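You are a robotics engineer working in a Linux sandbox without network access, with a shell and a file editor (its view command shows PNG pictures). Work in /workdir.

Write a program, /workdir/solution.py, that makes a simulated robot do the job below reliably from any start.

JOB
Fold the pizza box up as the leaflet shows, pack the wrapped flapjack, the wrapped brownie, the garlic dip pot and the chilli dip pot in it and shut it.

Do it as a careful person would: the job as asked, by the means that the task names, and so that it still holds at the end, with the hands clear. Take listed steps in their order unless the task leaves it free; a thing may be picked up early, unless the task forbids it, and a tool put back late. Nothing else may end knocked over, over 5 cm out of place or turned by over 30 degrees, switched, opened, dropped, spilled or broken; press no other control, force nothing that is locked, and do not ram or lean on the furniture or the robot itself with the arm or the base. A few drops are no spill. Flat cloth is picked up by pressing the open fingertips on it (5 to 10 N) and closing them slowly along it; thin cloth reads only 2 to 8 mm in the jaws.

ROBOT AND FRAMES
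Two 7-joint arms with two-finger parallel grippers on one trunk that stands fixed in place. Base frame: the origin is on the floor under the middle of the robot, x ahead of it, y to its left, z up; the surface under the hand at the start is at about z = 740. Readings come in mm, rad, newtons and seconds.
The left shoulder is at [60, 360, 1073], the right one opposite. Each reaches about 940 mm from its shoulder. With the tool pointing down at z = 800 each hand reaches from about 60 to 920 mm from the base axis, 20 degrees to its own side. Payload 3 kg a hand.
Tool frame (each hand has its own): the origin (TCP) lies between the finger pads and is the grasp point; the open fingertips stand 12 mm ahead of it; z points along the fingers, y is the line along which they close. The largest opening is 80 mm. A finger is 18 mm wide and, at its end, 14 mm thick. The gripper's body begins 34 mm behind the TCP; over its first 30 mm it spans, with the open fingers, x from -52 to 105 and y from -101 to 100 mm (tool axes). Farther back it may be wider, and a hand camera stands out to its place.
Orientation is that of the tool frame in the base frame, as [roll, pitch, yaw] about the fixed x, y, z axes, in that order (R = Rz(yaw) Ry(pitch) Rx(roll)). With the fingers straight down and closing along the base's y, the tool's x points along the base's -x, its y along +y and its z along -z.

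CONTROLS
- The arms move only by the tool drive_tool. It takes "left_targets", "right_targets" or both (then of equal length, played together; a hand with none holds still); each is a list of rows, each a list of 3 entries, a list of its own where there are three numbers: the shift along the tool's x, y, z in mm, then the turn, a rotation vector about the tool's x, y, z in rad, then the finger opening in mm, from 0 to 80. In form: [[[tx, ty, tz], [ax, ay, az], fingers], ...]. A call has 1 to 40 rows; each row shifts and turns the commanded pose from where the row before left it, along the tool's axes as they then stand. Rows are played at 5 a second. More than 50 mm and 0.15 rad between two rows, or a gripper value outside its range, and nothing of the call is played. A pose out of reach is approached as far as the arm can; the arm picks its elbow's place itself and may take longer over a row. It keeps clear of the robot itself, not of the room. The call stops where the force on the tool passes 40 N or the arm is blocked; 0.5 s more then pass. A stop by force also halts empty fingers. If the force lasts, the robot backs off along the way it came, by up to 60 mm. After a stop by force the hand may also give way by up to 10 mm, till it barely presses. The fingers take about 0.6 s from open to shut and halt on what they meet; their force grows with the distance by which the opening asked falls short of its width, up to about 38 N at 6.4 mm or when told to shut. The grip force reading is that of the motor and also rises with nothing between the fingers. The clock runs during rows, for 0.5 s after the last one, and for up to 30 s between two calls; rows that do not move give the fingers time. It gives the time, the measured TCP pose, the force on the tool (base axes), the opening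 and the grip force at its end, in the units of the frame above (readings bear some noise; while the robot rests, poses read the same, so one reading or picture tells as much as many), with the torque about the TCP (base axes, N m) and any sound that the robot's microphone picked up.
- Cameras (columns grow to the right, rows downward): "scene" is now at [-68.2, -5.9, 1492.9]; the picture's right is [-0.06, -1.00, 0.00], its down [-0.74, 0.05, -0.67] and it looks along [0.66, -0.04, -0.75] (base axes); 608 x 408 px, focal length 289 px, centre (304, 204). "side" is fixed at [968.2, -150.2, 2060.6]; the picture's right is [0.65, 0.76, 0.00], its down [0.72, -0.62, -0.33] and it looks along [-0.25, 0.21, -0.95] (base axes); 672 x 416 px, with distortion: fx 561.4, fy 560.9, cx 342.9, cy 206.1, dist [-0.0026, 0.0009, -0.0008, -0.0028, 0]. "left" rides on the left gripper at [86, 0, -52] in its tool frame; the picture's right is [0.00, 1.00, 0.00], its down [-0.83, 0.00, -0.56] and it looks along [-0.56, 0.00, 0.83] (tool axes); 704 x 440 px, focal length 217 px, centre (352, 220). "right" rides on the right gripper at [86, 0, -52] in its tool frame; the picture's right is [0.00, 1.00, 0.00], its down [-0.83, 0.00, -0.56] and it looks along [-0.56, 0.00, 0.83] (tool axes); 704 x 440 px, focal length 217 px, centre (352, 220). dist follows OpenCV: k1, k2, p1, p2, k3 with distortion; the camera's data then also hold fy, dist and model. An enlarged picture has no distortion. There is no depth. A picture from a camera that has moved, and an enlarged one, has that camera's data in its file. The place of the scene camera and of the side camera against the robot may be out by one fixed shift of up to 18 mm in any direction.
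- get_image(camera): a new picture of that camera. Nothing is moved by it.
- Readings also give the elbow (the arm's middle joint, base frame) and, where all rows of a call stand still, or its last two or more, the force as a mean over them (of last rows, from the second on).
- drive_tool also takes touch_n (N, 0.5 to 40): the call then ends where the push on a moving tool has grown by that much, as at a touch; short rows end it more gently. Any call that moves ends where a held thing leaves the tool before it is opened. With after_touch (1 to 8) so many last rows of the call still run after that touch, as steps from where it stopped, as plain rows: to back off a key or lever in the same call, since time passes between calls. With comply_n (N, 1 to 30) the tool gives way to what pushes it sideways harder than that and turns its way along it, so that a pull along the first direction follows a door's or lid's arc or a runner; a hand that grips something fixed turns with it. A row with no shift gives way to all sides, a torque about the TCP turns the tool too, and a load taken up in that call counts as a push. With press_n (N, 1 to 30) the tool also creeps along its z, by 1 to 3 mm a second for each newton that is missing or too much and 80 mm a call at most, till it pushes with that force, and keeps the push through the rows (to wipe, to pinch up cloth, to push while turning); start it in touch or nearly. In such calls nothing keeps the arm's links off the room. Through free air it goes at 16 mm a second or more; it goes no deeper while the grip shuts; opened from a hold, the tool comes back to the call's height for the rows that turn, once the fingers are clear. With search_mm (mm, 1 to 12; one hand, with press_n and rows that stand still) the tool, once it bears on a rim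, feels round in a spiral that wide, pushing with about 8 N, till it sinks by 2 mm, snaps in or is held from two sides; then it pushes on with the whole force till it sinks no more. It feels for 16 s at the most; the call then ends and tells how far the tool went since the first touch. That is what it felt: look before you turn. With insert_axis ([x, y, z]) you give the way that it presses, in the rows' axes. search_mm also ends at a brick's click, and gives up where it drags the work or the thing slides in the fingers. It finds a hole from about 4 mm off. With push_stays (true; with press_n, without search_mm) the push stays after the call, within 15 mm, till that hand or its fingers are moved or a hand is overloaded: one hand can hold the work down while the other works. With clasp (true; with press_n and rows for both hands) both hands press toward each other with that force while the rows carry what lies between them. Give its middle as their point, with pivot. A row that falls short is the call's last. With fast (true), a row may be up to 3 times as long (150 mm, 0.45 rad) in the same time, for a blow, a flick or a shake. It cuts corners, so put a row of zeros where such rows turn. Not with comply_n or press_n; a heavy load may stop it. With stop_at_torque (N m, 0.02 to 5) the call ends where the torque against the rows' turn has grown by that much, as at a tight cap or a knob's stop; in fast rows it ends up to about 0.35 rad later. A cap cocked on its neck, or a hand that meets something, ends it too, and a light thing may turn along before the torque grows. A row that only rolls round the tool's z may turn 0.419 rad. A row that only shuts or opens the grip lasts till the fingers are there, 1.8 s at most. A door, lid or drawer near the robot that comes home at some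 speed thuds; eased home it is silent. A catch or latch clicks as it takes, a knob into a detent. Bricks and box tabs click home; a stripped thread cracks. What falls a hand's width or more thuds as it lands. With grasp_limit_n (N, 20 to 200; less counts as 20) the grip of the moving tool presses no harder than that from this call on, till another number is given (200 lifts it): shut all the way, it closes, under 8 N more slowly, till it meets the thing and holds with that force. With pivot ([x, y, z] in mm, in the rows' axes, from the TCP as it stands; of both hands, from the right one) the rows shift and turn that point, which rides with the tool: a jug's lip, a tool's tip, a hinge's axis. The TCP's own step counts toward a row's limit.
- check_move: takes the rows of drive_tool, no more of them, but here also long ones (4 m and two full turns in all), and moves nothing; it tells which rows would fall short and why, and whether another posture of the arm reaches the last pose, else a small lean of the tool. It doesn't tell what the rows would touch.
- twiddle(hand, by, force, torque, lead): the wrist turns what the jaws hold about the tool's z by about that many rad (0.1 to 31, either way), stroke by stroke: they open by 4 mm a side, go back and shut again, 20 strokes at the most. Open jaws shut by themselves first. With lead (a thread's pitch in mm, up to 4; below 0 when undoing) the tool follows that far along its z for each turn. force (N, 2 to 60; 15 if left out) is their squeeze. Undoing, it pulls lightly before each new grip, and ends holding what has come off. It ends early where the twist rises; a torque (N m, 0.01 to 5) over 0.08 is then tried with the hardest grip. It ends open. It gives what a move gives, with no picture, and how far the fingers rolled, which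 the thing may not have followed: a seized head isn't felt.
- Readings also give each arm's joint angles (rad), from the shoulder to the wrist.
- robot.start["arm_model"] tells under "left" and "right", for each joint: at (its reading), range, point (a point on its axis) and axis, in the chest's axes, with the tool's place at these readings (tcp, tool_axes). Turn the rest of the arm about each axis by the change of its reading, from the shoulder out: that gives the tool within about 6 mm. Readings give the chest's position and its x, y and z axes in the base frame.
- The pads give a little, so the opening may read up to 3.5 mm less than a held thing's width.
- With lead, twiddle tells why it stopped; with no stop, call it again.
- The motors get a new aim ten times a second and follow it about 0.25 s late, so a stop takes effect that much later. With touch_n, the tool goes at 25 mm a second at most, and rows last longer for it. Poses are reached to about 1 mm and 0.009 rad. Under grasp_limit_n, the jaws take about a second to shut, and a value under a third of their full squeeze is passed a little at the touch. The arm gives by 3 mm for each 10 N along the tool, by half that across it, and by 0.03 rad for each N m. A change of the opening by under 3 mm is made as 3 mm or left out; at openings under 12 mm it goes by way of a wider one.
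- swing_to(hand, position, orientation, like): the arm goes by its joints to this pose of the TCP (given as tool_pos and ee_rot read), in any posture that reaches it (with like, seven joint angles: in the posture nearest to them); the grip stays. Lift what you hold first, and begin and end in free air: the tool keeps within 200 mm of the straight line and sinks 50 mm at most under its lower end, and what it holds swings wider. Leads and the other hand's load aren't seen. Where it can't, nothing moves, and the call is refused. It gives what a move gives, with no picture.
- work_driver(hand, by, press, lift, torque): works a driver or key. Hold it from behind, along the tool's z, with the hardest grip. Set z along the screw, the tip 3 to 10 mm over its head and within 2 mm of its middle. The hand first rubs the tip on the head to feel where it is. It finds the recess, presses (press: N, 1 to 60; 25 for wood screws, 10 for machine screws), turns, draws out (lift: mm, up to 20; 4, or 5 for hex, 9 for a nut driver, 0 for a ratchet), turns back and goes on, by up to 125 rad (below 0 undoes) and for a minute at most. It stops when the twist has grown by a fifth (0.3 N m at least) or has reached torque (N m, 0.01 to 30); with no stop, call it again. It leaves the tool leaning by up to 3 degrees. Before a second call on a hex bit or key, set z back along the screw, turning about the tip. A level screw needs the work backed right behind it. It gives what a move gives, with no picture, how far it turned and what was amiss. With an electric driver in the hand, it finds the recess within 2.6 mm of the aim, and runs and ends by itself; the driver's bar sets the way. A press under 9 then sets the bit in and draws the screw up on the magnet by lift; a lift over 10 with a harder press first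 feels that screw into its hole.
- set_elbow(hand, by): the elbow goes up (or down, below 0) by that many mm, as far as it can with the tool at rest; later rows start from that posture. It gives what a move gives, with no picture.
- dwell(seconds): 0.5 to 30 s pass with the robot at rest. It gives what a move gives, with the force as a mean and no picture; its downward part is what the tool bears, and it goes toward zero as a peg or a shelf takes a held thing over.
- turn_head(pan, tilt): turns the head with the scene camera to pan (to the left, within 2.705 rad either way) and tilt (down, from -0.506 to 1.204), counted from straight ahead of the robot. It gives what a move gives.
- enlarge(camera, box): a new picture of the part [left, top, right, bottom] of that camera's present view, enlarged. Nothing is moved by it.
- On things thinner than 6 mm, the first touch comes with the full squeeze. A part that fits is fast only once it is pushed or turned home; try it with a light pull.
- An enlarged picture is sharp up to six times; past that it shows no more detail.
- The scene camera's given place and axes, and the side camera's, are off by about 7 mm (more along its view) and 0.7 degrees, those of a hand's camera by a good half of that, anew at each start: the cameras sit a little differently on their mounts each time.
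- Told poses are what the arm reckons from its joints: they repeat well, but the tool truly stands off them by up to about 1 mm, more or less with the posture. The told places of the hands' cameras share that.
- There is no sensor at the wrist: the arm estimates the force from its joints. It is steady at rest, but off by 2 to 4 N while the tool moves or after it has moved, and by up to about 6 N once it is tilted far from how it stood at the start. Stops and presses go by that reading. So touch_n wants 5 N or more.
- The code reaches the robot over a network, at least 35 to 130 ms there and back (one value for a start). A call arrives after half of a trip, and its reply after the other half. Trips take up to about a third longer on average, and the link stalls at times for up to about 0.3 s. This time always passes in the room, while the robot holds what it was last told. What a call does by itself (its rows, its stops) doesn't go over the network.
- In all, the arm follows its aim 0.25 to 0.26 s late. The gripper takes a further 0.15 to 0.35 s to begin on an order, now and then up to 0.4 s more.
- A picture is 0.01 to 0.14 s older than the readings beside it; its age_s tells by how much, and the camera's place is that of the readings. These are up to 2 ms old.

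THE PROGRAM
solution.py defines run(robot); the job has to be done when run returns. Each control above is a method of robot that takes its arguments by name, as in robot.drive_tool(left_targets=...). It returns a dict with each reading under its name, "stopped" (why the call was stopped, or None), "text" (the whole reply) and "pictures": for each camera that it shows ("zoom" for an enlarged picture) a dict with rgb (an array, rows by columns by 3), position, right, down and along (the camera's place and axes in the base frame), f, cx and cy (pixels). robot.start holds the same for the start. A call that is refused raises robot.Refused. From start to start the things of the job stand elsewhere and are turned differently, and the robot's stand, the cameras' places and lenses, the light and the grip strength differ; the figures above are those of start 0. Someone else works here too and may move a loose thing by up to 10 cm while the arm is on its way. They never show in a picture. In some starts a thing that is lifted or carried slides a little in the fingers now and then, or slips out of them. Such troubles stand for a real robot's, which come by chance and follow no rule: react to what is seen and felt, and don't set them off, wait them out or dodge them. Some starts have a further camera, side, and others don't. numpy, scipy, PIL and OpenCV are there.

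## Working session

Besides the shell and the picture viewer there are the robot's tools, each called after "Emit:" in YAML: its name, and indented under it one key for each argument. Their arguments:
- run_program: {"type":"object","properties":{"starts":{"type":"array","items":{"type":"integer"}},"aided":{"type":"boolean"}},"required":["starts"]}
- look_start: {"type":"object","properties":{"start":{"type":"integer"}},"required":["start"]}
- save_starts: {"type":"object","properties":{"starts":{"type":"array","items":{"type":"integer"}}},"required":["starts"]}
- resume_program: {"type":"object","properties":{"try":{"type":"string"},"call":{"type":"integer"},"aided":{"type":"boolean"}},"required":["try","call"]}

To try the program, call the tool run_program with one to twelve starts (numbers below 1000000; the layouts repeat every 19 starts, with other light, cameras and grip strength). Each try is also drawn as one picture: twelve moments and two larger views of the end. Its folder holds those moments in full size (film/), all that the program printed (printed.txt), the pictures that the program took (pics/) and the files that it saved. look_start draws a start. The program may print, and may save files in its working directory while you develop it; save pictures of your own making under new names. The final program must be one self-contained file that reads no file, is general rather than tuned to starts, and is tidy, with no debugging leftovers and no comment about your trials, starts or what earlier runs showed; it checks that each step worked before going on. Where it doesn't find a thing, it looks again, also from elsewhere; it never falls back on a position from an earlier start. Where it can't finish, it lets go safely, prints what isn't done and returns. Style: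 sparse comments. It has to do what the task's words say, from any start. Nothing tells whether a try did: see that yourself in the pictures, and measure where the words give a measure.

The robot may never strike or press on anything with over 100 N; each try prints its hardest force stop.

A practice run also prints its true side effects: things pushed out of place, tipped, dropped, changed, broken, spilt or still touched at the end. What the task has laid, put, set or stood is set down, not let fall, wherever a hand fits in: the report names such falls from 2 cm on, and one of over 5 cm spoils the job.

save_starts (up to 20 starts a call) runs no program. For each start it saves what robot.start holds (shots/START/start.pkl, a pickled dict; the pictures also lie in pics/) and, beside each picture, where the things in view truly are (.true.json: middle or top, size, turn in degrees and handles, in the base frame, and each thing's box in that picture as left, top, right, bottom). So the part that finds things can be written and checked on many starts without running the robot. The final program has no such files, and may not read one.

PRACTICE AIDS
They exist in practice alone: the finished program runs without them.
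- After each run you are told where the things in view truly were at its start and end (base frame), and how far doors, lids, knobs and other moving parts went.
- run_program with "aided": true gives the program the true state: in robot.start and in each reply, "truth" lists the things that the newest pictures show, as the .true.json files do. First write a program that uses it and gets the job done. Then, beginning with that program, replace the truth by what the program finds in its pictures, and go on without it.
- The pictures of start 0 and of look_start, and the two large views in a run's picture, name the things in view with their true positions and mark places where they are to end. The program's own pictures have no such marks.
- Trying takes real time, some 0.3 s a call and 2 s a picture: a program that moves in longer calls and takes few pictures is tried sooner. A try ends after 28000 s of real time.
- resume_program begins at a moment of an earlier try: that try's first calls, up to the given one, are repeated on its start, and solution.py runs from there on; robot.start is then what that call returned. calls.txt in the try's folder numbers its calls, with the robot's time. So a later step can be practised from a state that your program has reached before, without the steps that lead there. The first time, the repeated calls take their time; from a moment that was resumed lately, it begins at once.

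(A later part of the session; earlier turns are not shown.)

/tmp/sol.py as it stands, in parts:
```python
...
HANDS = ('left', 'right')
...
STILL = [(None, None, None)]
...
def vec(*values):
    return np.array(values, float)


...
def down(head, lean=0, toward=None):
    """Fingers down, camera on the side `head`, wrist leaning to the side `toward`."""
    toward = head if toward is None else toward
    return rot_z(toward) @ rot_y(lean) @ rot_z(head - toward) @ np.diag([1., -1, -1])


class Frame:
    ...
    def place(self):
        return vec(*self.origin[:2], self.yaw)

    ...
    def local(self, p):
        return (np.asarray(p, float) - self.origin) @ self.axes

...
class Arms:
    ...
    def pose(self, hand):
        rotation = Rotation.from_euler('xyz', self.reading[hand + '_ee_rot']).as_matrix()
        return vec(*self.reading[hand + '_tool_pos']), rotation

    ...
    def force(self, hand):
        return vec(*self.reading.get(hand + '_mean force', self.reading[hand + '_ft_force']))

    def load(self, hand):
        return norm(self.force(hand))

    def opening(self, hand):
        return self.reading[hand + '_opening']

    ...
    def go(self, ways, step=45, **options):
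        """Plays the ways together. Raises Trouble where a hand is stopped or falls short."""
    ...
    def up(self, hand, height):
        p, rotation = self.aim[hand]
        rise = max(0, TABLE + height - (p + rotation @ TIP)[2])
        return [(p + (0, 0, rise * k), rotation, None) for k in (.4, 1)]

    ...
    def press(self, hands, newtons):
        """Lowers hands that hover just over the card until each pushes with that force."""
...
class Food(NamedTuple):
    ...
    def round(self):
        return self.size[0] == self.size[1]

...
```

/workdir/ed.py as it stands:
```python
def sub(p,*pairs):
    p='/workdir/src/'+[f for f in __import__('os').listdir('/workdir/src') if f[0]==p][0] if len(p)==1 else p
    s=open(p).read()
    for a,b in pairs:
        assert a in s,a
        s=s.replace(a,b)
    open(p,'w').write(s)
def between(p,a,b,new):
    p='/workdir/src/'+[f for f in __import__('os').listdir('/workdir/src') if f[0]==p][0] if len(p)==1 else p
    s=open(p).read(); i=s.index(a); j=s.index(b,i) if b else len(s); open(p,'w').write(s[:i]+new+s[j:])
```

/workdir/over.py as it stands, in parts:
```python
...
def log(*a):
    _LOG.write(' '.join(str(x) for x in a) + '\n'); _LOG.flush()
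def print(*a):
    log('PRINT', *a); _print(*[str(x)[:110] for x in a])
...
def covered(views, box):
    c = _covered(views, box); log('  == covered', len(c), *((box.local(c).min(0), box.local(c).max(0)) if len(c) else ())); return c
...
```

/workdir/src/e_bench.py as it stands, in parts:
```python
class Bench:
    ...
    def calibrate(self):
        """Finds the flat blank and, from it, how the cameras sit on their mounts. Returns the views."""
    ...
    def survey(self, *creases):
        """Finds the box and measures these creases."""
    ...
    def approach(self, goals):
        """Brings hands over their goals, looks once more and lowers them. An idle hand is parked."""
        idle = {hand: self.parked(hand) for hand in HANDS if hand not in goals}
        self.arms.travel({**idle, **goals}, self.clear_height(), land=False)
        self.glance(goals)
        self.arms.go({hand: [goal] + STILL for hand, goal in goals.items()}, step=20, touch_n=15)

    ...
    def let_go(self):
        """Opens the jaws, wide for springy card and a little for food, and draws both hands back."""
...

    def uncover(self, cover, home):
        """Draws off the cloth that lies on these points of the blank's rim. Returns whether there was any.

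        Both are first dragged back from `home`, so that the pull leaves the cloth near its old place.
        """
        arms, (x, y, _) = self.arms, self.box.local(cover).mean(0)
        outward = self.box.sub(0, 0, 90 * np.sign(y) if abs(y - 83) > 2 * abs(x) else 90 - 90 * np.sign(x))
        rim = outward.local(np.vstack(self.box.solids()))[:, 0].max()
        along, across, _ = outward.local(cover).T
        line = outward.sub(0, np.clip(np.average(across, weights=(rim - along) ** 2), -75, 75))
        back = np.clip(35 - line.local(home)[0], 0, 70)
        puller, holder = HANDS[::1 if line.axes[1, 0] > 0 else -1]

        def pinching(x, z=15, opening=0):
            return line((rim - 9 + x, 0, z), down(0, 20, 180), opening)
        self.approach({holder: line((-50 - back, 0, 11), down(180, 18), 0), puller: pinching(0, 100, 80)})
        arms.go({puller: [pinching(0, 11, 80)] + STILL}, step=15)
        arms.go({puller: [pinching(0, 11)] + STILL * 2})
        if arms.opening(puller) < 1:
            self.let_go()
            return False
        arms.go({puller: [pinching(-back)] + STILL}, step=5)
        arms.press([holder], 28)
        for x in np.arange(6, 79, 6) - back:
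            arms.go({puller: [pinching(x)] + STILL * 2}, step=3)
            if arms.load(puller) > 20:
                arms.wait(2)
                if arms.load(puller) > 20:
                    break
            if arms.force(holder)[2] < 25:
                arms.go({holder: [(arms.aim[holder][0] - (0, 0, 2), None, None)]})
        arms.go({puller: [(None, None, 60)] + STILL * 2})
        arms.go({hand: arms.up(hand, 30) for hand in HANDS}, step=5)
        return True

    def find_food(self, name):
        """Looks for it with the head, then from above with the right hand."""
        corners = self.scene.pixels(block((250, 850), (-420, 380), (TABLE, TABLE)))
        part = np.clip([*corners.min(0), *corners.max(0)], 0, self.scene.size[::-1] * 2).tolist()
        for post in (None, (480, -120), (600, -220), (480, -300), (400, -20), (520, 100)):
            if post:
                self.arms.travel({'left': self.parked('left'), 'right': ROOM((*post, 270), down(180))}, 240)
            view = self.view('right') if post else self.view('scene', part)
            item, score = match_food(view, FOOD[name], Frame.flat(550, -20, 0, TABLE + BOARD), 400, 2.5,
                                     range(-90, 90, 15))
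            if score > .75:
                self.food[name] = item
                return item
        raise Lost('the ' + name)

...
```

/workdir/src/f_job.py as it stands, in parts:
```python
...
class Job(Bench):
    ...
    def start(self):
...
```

```bash
cd /workdir && ls -l --time-style=full-iso solution.py runs/080_start*/log.txt runs/080_start*/film.png | awk '{print $7,$9}'; nproc; for s in 57 76; do echo "--- $s"; W=125 ./S 080_start$s 'covered|STOP|uncover:885|uncover:889|END' | sed 's/stopped in row.*limit//; s/<start:1387//' | cut -c1-125; done; for s in 0 19 38 95; do grep -E 'covered' runs/080_start$s/log.txt | cut -c1-20 | tr '\n' ' '; grep -o "tee=\[[^]]*\]" runs/080_start$s/log.txt | tail -1; done
```

```text
00:00:00.000000000 runs/080_start0/film.png
14:22:38.130560270 runs/080_start0/log.txt
00:00:00.000000000 runs/080_start19/film.png
14:25:35.202567738 runs/080_start19/log.txt
00:00:00.000000000 runs/080_start38/film.png
14:20:44.938555495 runs/080_start38/log.txt
00:00:00.000000000 runs/080_start57/film.png
14:52:28.502635784 runs/080_start57/log.txt
00:00:00.000000000 runs/080_start76/film.png
14:47:58.670842230 runs/080_start76/log.txt
00:00:00.000000000 runs/080_start95/film.png
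14:19:29.362552308 runs/080_start95/log.txt
13:48:12.121476522 solution.py
2
--- 57
--- runs/080_start57
 == covered 128 [-74.3 330.3 0.] [45.8 357.7 0.]
[17 31] uncover:885 l[-37 340 12]F[-2 0 4]o7g21 box=[680 188 742 -8 0] tee=[727 616 785]
[18 33] uncover:889 l[-37 305 15]F[1 3 0]o7g20 box=[680 154 742 -8 0] tee=[720 592 784]
[26 45] uncover:892 l[-37 322 16]F[-1 2 1]o7g19 STOP stopped in row 3 (right hand): the force on the tool passed i
 == covered 85 [-77.6 325.8 0.] [21.5 357.2 0.]
[45 78] uncover:885 l[-57 339 12]F[-1 1 1]o9g39 box=[672 163 741 -12 0]
[46 79] uncover:889 l[-57 332 14]F[0 2 1]o9g39 box=[670 156 742 -12 0] tee=[721 598 783]
[55 92] uncover:892 l[-56 348 14]F[0 2 1]o9g39 STOP stopped in row 2 (right hand): the force on the tool passed it
 == covered 54 [-79.5 326. 0.] [-13.4 355.9 0.]
[74 127] uncover:885 l[-67 339 12]F[0 2 3]o9g39 box=[673 171 741 -15 0] tee=[730 610 781]
[75 128] uncover:889 l[-68 326 15]F[1 4 1]o9g39 box=[669 158 741 -15 0] tee=[728 602 781]
[85 142] uncover:892 l[-65 345 15]F[0 -19 -1]o8g39 (rF[-2 6 30]) STOP stopped in row 4 (right hand): the force on 
 == covered 45 [-80.8 320.4 0.] [-52. 355.2 0.]
[104 176] uncover:885 l[-71 339 11]F[-2 1 1]o11g36 box=[674 173 742 -17 0] tee=[739 615 780]
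[105 178] uncover:889 l[-71 320 15]F[0 5 -1]o11g36 box=[674 156 741 -17 0] flapjack=[616 -162 761 -168 0] brownie=
[117 195] uncover:892 l[-70 356 15]F[1 3 0]o11g36 STOP stopped in row 3 (right hand): the force on the tool passed
 == covered 46 [-81.5 320.3 0.] [-50.8 354.2 0.]
[136 229] uncover:885 l[-71 338 11]F[0 1 2]o9g39 
[137 231] uncover:889 l[-71 305 15]F[0 3 0]o9g40 box=[671 157 742 -18 0] tee=[741 606 779]
[145 242] uncover:892 l[-69 320 15]F[0 0 1]o9g38 STOP stopped in row 3 (right hand): the force on the tool passed 
 == covered 52 [-81.6 320.3 0.] [-51.5 355.8 0.]
END 266.8 cpu 9 {'box': array([675., 167., 742., -19., 0.]), 'wrapped flapjack': array([616., -162., 761., -168., 0.]), 'wrap
--- 76
--- runs/080_start76
 == covered 115 [-73.7 330.3 0.] [42.5 357.2 0.]
[17 27] uncover:885 l[-38 339 12]F[1 -2 1]o8g24 box=[680 187 742 -9 0]
[18 29] uncover:889 l[-39 304 15]F[2 -1 -2]o8g24 box=[673 153 742 -10 0] tee=[725 592 784]
[26 40] uncover:892 l[-38 321 16]F[1 -2 -2]o7g23 STOP stopped in row 3 (right hand): the force on the tool passed 
 == covered 88 [-77.7 326.3 0.] [17.5 354.9 0.]
[45 72] uncover:885 l[-56 339 12]F[0 -1 1]o10g26 box=[677 160 742 -13 0]
[46 74] uncover:889 l[-56 330 15]F[0 -1 -3]o9g26 box=[679 152 742 -12 0] tee=[724 593 783]
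[52 82] uncover:892 l[-55 336 15]F[0 -3 -2]o9g27 STOP stopped in row 3 (right hand): the force on the tool passed 
 == covered 56 [-78.8 327.9 0.] [-4.6 354.7 0.]
[71 114] uncover:885 l[-64 340 12]F[1 -1 1]o10g25 box=[709 153 742 -10 0] tee=[729 596 782]
[72 115] uncover:889 l[-65 340 15]F[1 -2 -3]o10g25 
[82 128] uncover:892 l[-64 367 16]F[0 -3 -3]o9g24 STOP stopped in row 3 (right hand): the force on the tool passed
 == covered 64 [-80.3 324.3 0.] [-23.3 354.9 0.]
[101 167] uncover:885 l[-66 340 11]F[1 -1 1]o9g26 box=[718 173 748 -12 3]
[102 169] uncover:889 l[-66 314 15]F[-1 -1 -2]o9g27 box=[707 148 742 -13 0] tee=[739 601 781]
[110 180] uncover:892 l[-63 330 15]F[0 -16 -4]o9g26 (rF[-7 -4 38]) STOP stopped in row 4 (right hand): the force o
 == covered 52 [-78.6 323.9 0.] [-45.3 354.7 0.]
[129 212] uncover:885 l[-67 340 12]F[0 -1 0]o8g22 box=[713 161 742 -14 0] tee=[747 612 780]
[130 213] uncover:889 l[-67 327 15]F[0 -1 -3]o8g21 box=[709 148 742 -14 0] tee=[749 606 780]
 == covered 51 [-80.9 322.9 0.] [-45.1 354. 0.]
END 260.0 cpu 9 {'box': array([710., 154., 742., -14., 0.]), 'wrapped flapjack': array([617., -159., 761., -167., 0.]), 'wrap
  == covered 118 [-7   == covered 30 [-75   == covered 0 tee=[743 667 781]
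  == covered 106 [-7   == covered 35 [-73   == covered 5 [-59. tee=[738 647 781]
  == covered 103 [-7   == covered 70 [-74   == covered 0 tee=[751 646 782]
  == covered 113 [-7   == covered 14 [ -8   == covered 0 tee=[724 638 781]
```

```bash
cd /workdir && W=150 ./R 080_start57 'covered' END | grep -v 'travel:' | grep -v -E 'calibrate|glance|press:|let_go|PRINT' | sed 's/stopped in row.*limit//; s/<start:1387//; s/uncover://' | sed -n 1,75p
```

```text
 == covered 128 [-74.3 330.3 0.] [45.8 357.7 0.]
[15 23] approach:806<883 l[-38 340 99]F[0 0 -2]o80 r[-38 -86 12]F[-1 0 -1]o0g28 
[16 25] 884 l[-37 340 11]F[-2 1 3]o80 
[17 31] 885 l[-37 340 12]F[-2 0 4]o7g21 box=[680 188 742 -8 0] tee=[727 616 785]
[18 33] 889 l[-37 305 15]F[1 3 0]o7g20 box=[680 154 742 -8 0] tee=[720 592 784]
[22 40] 892 l[-38 310 16]F[2 -1 0]o7g20 (rF[-7 -5 25]) box=[682 156 741 -7 0] tee=[720 594 784]
[23 41] 892 l[-37 314 16]F[1 -6 1]o7g19 (rF[-5 -3 24]) 
[24 42] 898 r[-36 -83 5]F[-4 -1 27]o0g28 tee=[720 596 784]
[25 44] 892 l[-37 318 16]F[0 -8 0]o7g19 (rF[-4 -1 27]) Fl=-2.6
[26 45] 892 l[-37 322 16]F[-1 2 1]o7g19 STOP  at 70 N (the rea
 == covered 85 [-77.6 325.8 0.] [21.5 357.2 0.]
[43 73] approach:806<883 l[-57 340 99]F[0 1 0]o80 r[-57 -59 10]F[-1 -1 -1]o0g28 
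[44 75] 884 l[-57 340 11]F[0 1 1]o80 
[45 78] 885 l[-57 339 12]F[-1 1 1]o9g39 box=[672 163 741 -12 0]
[46 79] 889 l[-57 332 14]F[0 2 1]o9g39 box=[670 156 742 -12 0] tee=[721 598 783]
[50 86] 892 l[-57 335 15]F[0 -2 0]o9g39 (rF[-7 -5 26]) 
[51 87] 892 l[-56 339 15]F[0 -6 0]o9g39 (rF[-5 -3 25]) box=[672 158 741 -12 0] tee=[722 601 783]
[52 88] 898 r[-55 -57 5]F[-6 -3 28]o0g27 
[53 90] 892 l[-56 343 15]F[0 -9 0]o9g40 (rF[-4 0 27]) tee=[723 604 783]
[54 91] 892 l[-56 347 15]F[0 -14 0]o9g39 (rF[-3 4 27]) box=[673 160 741 -12 0] tee=[725 606 783]
[55 92] 892 l[-56 348 14]F[0 2 1]o9g39 STOP  at 74 N (the read
 == covered 54 [-79.5 326. 0.] [-13.4 355.9 0.]
[72 122] approach:806<883 l[-68 339 100]F[0 1 1]o80 r[-68 -64 12]F[-1 1 -1]o0 
[73 124] 884 l[-67 339 12]F[0 2 2]o80 
[74 127] 885 l[-67 339 12]F[0 2 3]o9g39 box=[673 171 741 -15 0] tee=[730 610 781]
[75 128] 889 l[-68 326 15]F[1 4 1]o9g39 box=[669 158 741 -15 0] tee=[728 602 781]
[79 135] 892 l[-67 329 16]F[2 -2 0]o9g39 (rF[-5 -4 23]) 
[80 136] 898 r[-66 -62 5]F[-7 -6 27]o0 box=[670 160 741 -15 0]
[81 137] 892 l[-67 333 16]F[0 -6 0]o9g39 (rF[-5 -2 26]) tee=[730 605 782]
[82 139] 892 l[-66 337 16]F[0 -11 0]o8g39 (rF[-3 2 24]) box=[672 162 741 -15 0] tee=[731 607 782]
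[83 140] 898 (lF[0 -10 0]) r[-66 -59 5]F[-3 2 28]o0 
[84 141] 892 l[-66 340 16]F[0 -15 0]o8g38 (rF[-3 5 28]) box=[672 164 741 -15 0] tee=[732 610 781]
[85 142] 892 l[-65 345 15]F[0 -19 -1]o8g39 (rF[-2 6 30]) STOP 
 == covered 45 [-80.8 320.4 0.] [-52. 355.2 0.]
[102 171] approach:806<883 l[-71 340 99]F[-1 2 0]o80 r[-70 -71 12]F[-1 1 -2]o0 
[103 173] 884 l[-71 340 11]F[-2 2 0]o80 
[104 176] 885 l[-71 339 11]F[-2 1 1]o11g36 box=[674 173 742 -17 0] tee=[739 615 780]
[105 178] 889 l[-71 320 15]F[0 5 -1]o11g36 box=[674 156 741 -17 0] flapjack=[616 -162 761 -168 0] brownie=[633 -237 763 -168 0] gar
[109 185] 892 l[-71 324 15]F[2 -1 -1]o11g36 (rF[-4 -6 24]) 
[110 186] 898 r[-68 -69 5]F[-5 -6 27]o0 
[111 187] 892 l[-71 328 15]F[2 -5 0]o11g36 (rF[-4 -3 26]) box=[676 158 741 -16 0] Fl=-2.5 tee=[736 606 780]
[112 188] 892 l[-70 333 15]F[2 -9 -1]o11g36 (rF[-3 1 25]) box=[676 160 741 -16 0] tee=[738 608 780]
[113 189] 898 (lF[2 -8 0]) r[-68 -66 5]F[-3 1 28]o0 
[114 191] 892 l[-71 343 14]F[2 -4 -1]o11g36 (rF[-2 3 27]) box=[678 173 741 -16 0] Fl=-0.2 tee=[740 617 780]
[115 192] 892 l[-71 346 15]F[0 -7 -2]o11g36 (rF[-2 4 27]) 
[116 194] 892 l[-70 349 14]F[0 -13 -1]o11g36 (rF[-2 4 27]) tee=[742 621 780]
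[117 195] 892 l[-70 356 15]F[1 3 0]o11g36 STOP  at 84 N (the r
 == covered 46 [-81.5 320.3 0.] [-50.8 354.2 0.]
[134 223] approach:806<883 l[-71 339 100]F[1 0 -1]o80 r[-70 -84 11]F[-1 0 0]o0 
[135 225] 884 l[-71 338 11]F[0 1 2]o80 
[136 229] 885 l[-71 338 11]F[0 1 2]o9g39 
[137 231] 889 l[-71 305 15]F[0 3 0]o9g40 box=[671 157 742 -18 0] tee=[741 606 779]
[141 237] 892 l[-70 309 15]F[1 -2 2]o9g39 (rF[-5 -5 24]) 
[142 238] 898 r[-69 -83 5]F[-6 -6 28]o0 
[143 240] 892 l[-70 313 16]F[1 -6 1]o9g39 (rF[-5 -3 27]) box=[673 159 741 -18 0] tee=[742 609 779]
[144 241] 892 l[-69 317 15]F[0 -10 0]o9g39 (rF[-3 0 26]) Fl=-2.3
[145 242] 892 l[-69 320 15]F[0 0 1]o9g38 STOP  at 47 N (the re
 == covered 52 [-81.6 320.3 0.] [-51.5 355.8 0.]
END 266.8 cpu 9 {'box': array([675., 167., 742., -19., 0.]), 'wrapped flapjack': array([616., -162., 761., -168., 0.]), 'wrapped brownie': array([632.
```

```bash
cd /workdir && cat x4.py | head -30; grep -n -i slot *.py | grep -v solution | grep -v keep | head; python3 - <<'EOF'
import json,glob
for f in sorted(glob.glob('shots/*/start.pkl'),key=lambda s:int(s.split('/')[1])):
    d=f.rsplit('/',1)[0]
    for g in glob.glob(d+'/**/*scene*.true.json',recursive=True)[:1]:
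        T=json.load(open(g)); T=T if isinstance(T,list) else T.get('things',T)
        for t in T:
            if t['name']=='pizza box': print(d,t['centre'],t['yaw'],end=' | ')
EOF
```

```text
def _run(robot):
    j = Job(robot); arms = j.arms; j.box = Box((675.9, 190.1, -6), {})
    j.errors['left'] = vec(-1, -3.6, -.5, -.1, -.1, -.4)
    arms.grip['right'] = 0
    line = j.box.sub(-20, 0, 90)
    def at(x, z, o=80): return line((x, 0, z), down(0, 20, 180), o)
    def snap(): robot.enlarge(camera='side', box=[410, 60, 550, 170])
    try:
        arms.go({'left': [at(300, 100), at(362, 100)]})
        for z in (60, 40, 25, 15, 9):
            arms.go({'left': [at(362, z)] + STILL * 2}, step=6)
            if arms.force('left')[2] > 10: break
        snap()
        arms.go({'left': [at(362, z, o) for o in (70, 60, 50, 40, 30, 20, 10, 0)] + STILL * 2})
        for x in (372, 382, 392, 402):
            arms.go({'left': [at(x, z + 4, 0)] + STILL * 2}, step=3)
        snap()
        arms.go({'left': [at(x, z + 4, 50)] + STILL * 2 + [at(x - 20, 60, 50), at(x - 40, 120, 50), at(300, 120, 50)]}, step=10)
        j.view('left'); snap()
    except Trouble as t: print(t)
    j.let_go()
    cover = covered(j.calibrate(), j.box); log(len(cover), j.box.local(cover).min(0) if len(cover) else '')
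    snap()
shots/0 [676.0, 190.0, 741.0] -6.0 | shots/1 [602.0, 187.0, 741.0] 29.0 | shots/2 [675.0, 82.0, 741.0] 3.0 | shots/3 [633.0, 116.0, 741.0] 46.0 | shots/4 [596.0, 150.0, 741.0] -9.0 | shots/5 [626.0, 213.0, 741.0] 34.0 | shots/6 [646.0, 158.0, 741.0] 83.0 | shots/7 [605.0, 203.0, 741.0] 90.0 | shots/8 [590.0, 200.0, 741.0] 71.0 | shots/9 [658.0, 279.0, 741.0] 1.0 | shots/10 [668.0, 189.0, 741.0] -5.0 | shots/11 [623.0, 152.0, 741.0] -11.0 | shots/12 [573.0, 243.0, 741.0] 15.0 | shots/13 [570.0, 191.0, 741.0] 60.0 | shots/14 [621.0, 213.0, 741.0] 128.0 | shots/15 [622.0, 104.0, 741.0] 6.0 | shots/16 [574.0, 161.0, 741.0] 8.0 | shots/17 [631.0, 217.0, 741.0] 125.0 | shots/18 [593.0, 166.0, 741.0] 28.0 | shots/19 [676.0, 190.0, 741.0] -6.0 | shots/38 [676.0, 190.0, 741.0] -6.0 | shots/57 [676.0, 190.0, 741.0] -6.0 | shots/76 [676.0, 190.0, 741.0] -6.0 | shots/95 [676.0, 190.0, 741.0] -6.0 | 
```

```bash
cd /workdir && cat > x6.py <<'EOF'
def _run(robot):
    j = Job(robot); arms = j.arms
    t = robot.true['box']; j.calibrate()
    j.arms.go({h: j.arms.up(h, 200) for h in HANDS})
    for head, lean in ((270, 22), (180, 30), (225, 25)):
        j.survey()
        R = down(head, lean, 270)
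        ends = np.array([(x, y, 12) for x in (-8.7, 0, 8.7) for y in (-14, 0, 14)])
        z = (ends @ R.T)[:, 2]; heel = ends[z < z.min() + .01].mean(0)
        log('variant', head, lean, heel)
        try:
            j.approach({'right': j.box((-49.5, -82, 8), R, 0, heel), 'left': j.box((-49.5, 200, 11), down(90, 18), 0)})
            arms.press(['left'], 18)
            arms.press(['right'], 7)
            p0 = arms.aim['right'][0]
            for d in range(2, 29, 2):
                arms.go({'right': [(p0 + j.box.axes @ (0, -d, 0), None, None)] + STILL * 2})
                P, Rr = arms.pose('right'); log('     heel', j.box.local(P + Rr @ heel).round(1), (arms.force('right') @ j.box.axes).round(1))
                if arms.load('right') > 26: break
            arms.go({'right': [(p0 + j.box.axes @ (0, -d + 10, 6), None, None)]}, step=4)
        except Trouble as t: print(t)
        arms.go({h: arms.up(h, 30) for h in HANDS}, step=5)
EOF
./build dev extra=x6.py
```

```text
(no output)
```

Emit:
run_program:
  starts: [10]
  aided: true

```text
start 10: the program ran to its end; ended at 122 s after 92 calls; force stops 1, the hardest at 40 N; side effects: none; picture: runs/081_start10/film.png
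truly, at the start (base frame, mm): pizza box middle [668.0, 189.0, 741.0], turned -5.0 degrees; wrapped flapjack middle [629.0, -197.0, 761.0], turned 132.0 degrees; pizza box inside top [668.0, 191.0, 743.0], turned -5.0 degrees; wrapped brownie middle [572.0, -248.0, 763.0], turned 132.0 degrees; garlic dip pot middle [717.0, -174.0, 765.0], turned 132.0 degrees; chilli dip pot middle [661.0, -111.0, 765.0], turned 132.0 degrees; green board middle [630.0, -196.0, 745.0], turned 132.0 degrees; pizza box left side middle [558.0, 198.0, 741.0], turned to 0.0 degrees (shut 90.0, open 0.0); pizza box left front ear middle [548.0, 81.0, 741.0], turned to 0.0 degrees (shut 90.0, open 0.0); pizza box left back ear middle [568.0, 314.0, 741.0], turned to 0.0 degrees (shut 90.0, open 0.0); small flame crown middle [565.0, -410.0, 757.0], turned -90.0 degrees; burner cap middle [645.0, -410.0, 748.0], turned -90.0 degrees; pizza box front wall middle [658.0, 73.0, 741.0], turned to -0.0 degrees (shut 90.0, open 0.0); pizza box back wall middle [678.0, 305.0, 741.0], turned to 0.0 degrees (shut 90.0, open 0.0); pizza box wall top middle [657.0, 50.0, 741.0], turned to 0.0 degrees (shut 90.0, open 0.0); pizza box inner wall middle [655.0, 28.0, 741.0], turned to 0.0 degrees (shut 90.0, open 0.0)
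truly, at the end (base frame, mm): pizza box middle [666.0, 188.0, 742.0], turned -6.0 degrees; wrapped flapjack middle [629.0, -197.0, 761.0], turned 132.0 degrees; pizza box inside top [667.0, 190.0, 743.0], turned -6.0 degrees; wrapped brownie middle [572.0, -248.0, 763.0], turned 132.0 degrees; garlic dip pot middle [717.0, -174.0, 765.0], turned 132.0 degrees; chilli dip pot middle [661.0, -111.0, 765.0], turned 132.0 degrees; pizza box lid middle [690.0, 414.0, 741.0], turned to 0.0 degrees (shut 90.0, open 0.0); pizza box left lid wing middle [589.0, 428.0, 742.0], turned to 0.1 degrees (shut 90.0, open 0.0); pizza box front wall middle [654.0, 73.0, 742.0], turned to 0.0 degrees (shut 90.0, open 0.0); pizza box left front ear middle [544.0, 83.0, 742.0], turned to 0.9 degrees (shut 90.0, open 0.0); pizza box wall top middle [652.0, 50.0, 742.0], turned to 0.7 degrees (shut 90.0, open 0.0); pizza box inner wall middle [649.0, 28.0, 742.0], turned to 0.5 degrees (shut 90.0, open 0.0); pizza box back wall middle [679.0, 304.0, 742.0], turned to -0.0 degrees (shut 90.0, open 0.0); pizza box left side middle [556.0, 200.0, 742.0], turned to 0.1 degrees (shut 90.0, open 0.0); pizza box left back ear middle [568.0, 315.0, 742.0], turned to 0.0 degrees (shut 90.0, open 0.0); pizza box lid flap middle [702.0, 520.0, 742.0], turned to 0.1 degrees (shut 90.0, open 0.0)
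truly, parts that move: pizza box left side turns from 90 (shut) to 0 (open) degrees: 0 at the start, 0 to 0.1 on the way, 0.1 at the end; pizza box left front ear turns from 90 (shut) to 0 (open) degrees: 0 at the start, 0 to 0.9 on the way, 0.9 at the end; pizza box left back ear turns from 90 (shut) to 0 (open) degrees: 0 at the start, 0 to 0 on the way, 0 at the end; pizza box front wall turns from 90 (shut) to 0 (open) degrees: -0 at the start, -0.5 to 0.2 on the way, 0 at the end; pizza box back wall turns from 90 (shut) to 0 (open) degrees: 0 at the start, 0 to 0 on the way, -0 at the end; pizza box wall top turns from 90 (shut) to 0 (open) degrees: 0 at the start, -0.2 to 0.7 on the way, 0.7 at the end; pizza box inner wall turns from 90 (shut) to 0 (open) degrees: 0 at the start, -0.2 to 0.5 on the way, 0.5 at the end; pizza box left lid wing turns from 90 (shut) to 0 (open) degrees: 0 at the start, 0 to 0.1 on the way, 0.1 at the end
stopped in row 3 (right hand): the force on the tool passed its limit at 40 N (the readings are from after the
```

```bash
cd /workdir; W=110 ./S 081 'variant|heel|STOP|press:|box=' | cut -c1-110
```

```text
--- runs/081_start10
variant 270 22 [8.7 0. 12.]
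[21 29] press:217 l[-49 200 6]F[-5 0 14]o0g19 
[22 30] press:223 l[-49 200 6]F[-5 -1 15]o0g19 
[23 32] press:217 (lF[-4 -1 15]) r[-49 -74 7]F[1 0 5]o0g16 
 heel [-49. -82.7 3.4] [1.8 3.5 4.7]
 heel [-49.4 -85.2 3.4] [1.3 4.5 5.5]
 heel [-49.4 -86.6 3.4] [2.2 5.7 5.7]
 heel [-48.9 -90. 2.2] [2.6 1.4 3.9]
 heel [-49. -91.5 1.7] [2.4 1.8 3.6]
 heel [-49.5 -91.9 1.9] [3.3 8.7 3.7]
 heel [-49.4 -92.4 2.] [2.8 10.8 3.5]
 heel [-49.6 -96.6 3.3] [0.6 5.4 6.5]
 heel [-49.8 -98. 3.2] [0.2 5.1 3.9]
 heel [-49. -100.9 3.4] [-0.3 4.6 5.5]
 heel [-48.9 -102.8 3.5] [1.3 6. 5.6]
 heel [-49.3 -104.5 3.6] [2.1 5.9 4.6]
 heel [-49. -107. 3.3] [1.4 5.4 6.6]
 heel [-49.5 -109.1 3.7] [2. 4.3 4.2]
variant 180 30 [0. -14. 12.]
[48 64] press:217 l[-49 200 6]F[-5 0 13]o0g19 
[49 65] press:223 l[-49 200 6]F[-7 0 17]o0g19 box=[670 189 742 -5 0]
[50 67] press:217 (lF[-6 0 17]) r[-49 -71 9]F[0 0 5]o0g16 
[51 68] press:223 (lF[-6 0 17]) r[-49 -71 9]F[-1 -1 7]o0g16 
 heel [-48.8 -83.4 2.3] [-0.2 3. 6.4]
 heel [-48.9 -83.9 2.5] [2.7 6.9 5.7]
 heel [-49.1 -85.1 2.5] [3.7 6.7 6.8]
 heel [-49.3 -87.5 2.5] [0.5 7.4 7.7]
 heel [-48.9 -92.8 1.] [1.4 3.3 4.1]
 heel [-48.9 -93.5 0.5] [3.8 7. 3.8]
 heel [-49.2 -93.8 0.5] [4.7 10. 2.]
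 heel [-49.7 -94.6 0.5] [3.4 11. 2.9]
[60 79] (lF[-4 -4 17]) r[-50 -84 8]F[3 15 3]o0g16 box=[669 187 742 -5 0]
 heel [-50.3 -95.9 0.6] [3.2 15. 2.7]
 heel [-50.2 -96.5 0.5] [3.5 17. 2.4]
[62 81] (lF[-2 -8 19]) r[-51 -86 7]F[4 17 1]o0g16 box=[668 185 742 -6 0]
 heel [-50.8 -98.3 0.3] [3.9 17.2 1.2]
 heel [-51.4 -98.8 0.5] [3.9 18.4 1.3]
[64 83] (lF[-2 -10 20]) r[-51 -86 12]F[0 16 8]o7 STOP stopped in row 3 (right hand): the force on the tool pas
variant 225 25 [8.7 -14. 12.]
[74 98] press:217 l[-49 199 6]F[-6 -2 13]o0g19 
[75 100] press:223 l[-49 199 6]F[-8 -2 18]o0g19 
[76 101] press:217 (lF[-8 -2 18]) r[-54 -67 10]F[1 0 4]o0 
 heel [-50. -82.1 2.9] [1.3 1.9 4.]
 heel [-49.5 -84.5 3.] [1. 3.3 4.6]
 heel [-49.9 -86.9 2.9] [2.7 4.1 5.]
 heel [-49.9 -89.9 1.9] [2.2 2.3 3.7]
 heel [-49.8 -91.3 1.4] [0.2 0.5 1.4]
 heel [-49.5 -92.3 1.4] [1.7 3.9 1.2]
 heel [-49.4 -92.9 1.2] [3.6 8. 0.3]
 heel [-49.3 -93.8 0.8] [2.5 10.2 -0.8]
 heel [-50.1 -95.3 0.6] [2.1 11.9 -0.6]
[86 114] (lF[-3 -5 17]) r[-54 -82 7]F[2 12 -1]o0 box=[667 187 742 -6 0]
 heel [-49.9 -96.2 0.5] [1.6 11.7 -0.6]
 heel [-50.9 -97.9 0.4] [1.5 15. 1.4]
[88 116] (lF[-2 -8 18]) r[-55 -84 7]F[3 16 1]o0 box=[666 185 742 -6 0]
 heel [-51.2 -98.5 0.3] [3.3 16.5 1.]
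 heel [-49.1 -106.2 2.7] [0.6 5.5 4.7]
 heel [-49.2 -107.7 2.7] [1.4 5.3 4.6]
[91 120] (lF[-2 -6 17]) r[-53 -85 13]F[1 1 2]o0 box=[667 187 742 -6 0]
```

```bash
cd /workdir && python3 - <<'EOF'
from ed import *
between('e', '    def uncover(self, cover, home):', '    def find_food(self, name):', '''    def uncover(self, cover, home):
        """Draws off the cloth that lies on these points of the blank's rim. Returns whether there was any.

        A fingertip in a slot holds the blank. It first drags both back from `home`, so that the
        pull leaves the cloth near its old place.
        """
        arms, points = self.arms, self.box.local(cover)[:, :2]
        slot = vec(np.copysign(49.5, points[:, 0].mean()), -91.5)
        far = norm(points - slot, axis=1)
        way = np.average(points - slot, 0, (far.max() + 1 - far) ** 2)
        line = self.box.sub(*slot, np.degrees(np.arctan2(way[1], way[0])))
        back = np.clip(30 - (home - self.box.origin) @ line.axes[:, 0], 0, 60)
        puller, holder = HANDS[::1 if line.axes[1, 0] > 0 else -1]
        side = 1 if holder == 'right' else -1

        def pinching(x, z=15, opening=0):
            return line((norm(way) - back + x, 0, z), down(0, 20, 180), opening)

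        def shifted(by):
            return arms.aim[holder][0] + by, None, None
        self.approach({holder: line((0, 0, 7), down(HOOK[0] * side, HOOK[1], 180), 0, HOOK[3]),
                       puller: pinching(0, 100, 80)})
        arms.press([holder], HOOK[2])
        arms.go({holder: [shifted(-back * line.axes[:, 0])] + STILL}, step=3)
        arms.go({puller: [pinching(0, 11, 80)] + STILL}, step=15)
        arms.go({puller: [pinching(0, 11)] + STILL * 2})
        held, x = arms.opening(puller) > 1, 0
        while held and x < np.ptp(far) + 2 * arms.load(puller) + 8 and arms.load(puller) < 24:
            x += 6
            sink = 1.5 * (arms.force(holder)[2] < HOOK[2] - 4)
            arms.go({puller: [pinching(x)] + STILL * 2, holder: [shifted((0, 0, -sink))]}, step=3)
        arms.go({puller: [(None, None, 60)] + STILL * 2})
        arms.go({hand: arms.up(hand, 30) for hand in HANDS}, step=5)
        return held

''')
EOF
cat > x7.py <<'EOF'
VAR = {573: (90, 20, 10), 628: (90, 24, 8), 559: (45, 25, 10), 452: (135, 22, 10), 542: (45, 25, 14), 517: (90, 20, 14)}
def _run(robot):
    global HOOK
    head, lean, N = VAR[int(robot.start['left_tool_pos'][0])]
    ends = np.array([(x, y, 12) for x in (-8.7, 0, 8.7) for y in (-14, 0, 14)])
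    z = (ends @ down(head, lean, 180).T)[:, 2]
    HOOK = head, lean, N, ends[z < z.min() + .01].mean(0); log('HOOK', HOOK)
    j = Job(robot)
    cover, home = covered(j.calibrate(), j.box), j.box.origin
    try: j.uncover(cover, home)
    except Trouble as t:
        print(t); j.let_go()
    covered(j.calibrate(), j.box)
EOF
./build dev extra=x7.py
```

```text
(no output)
```

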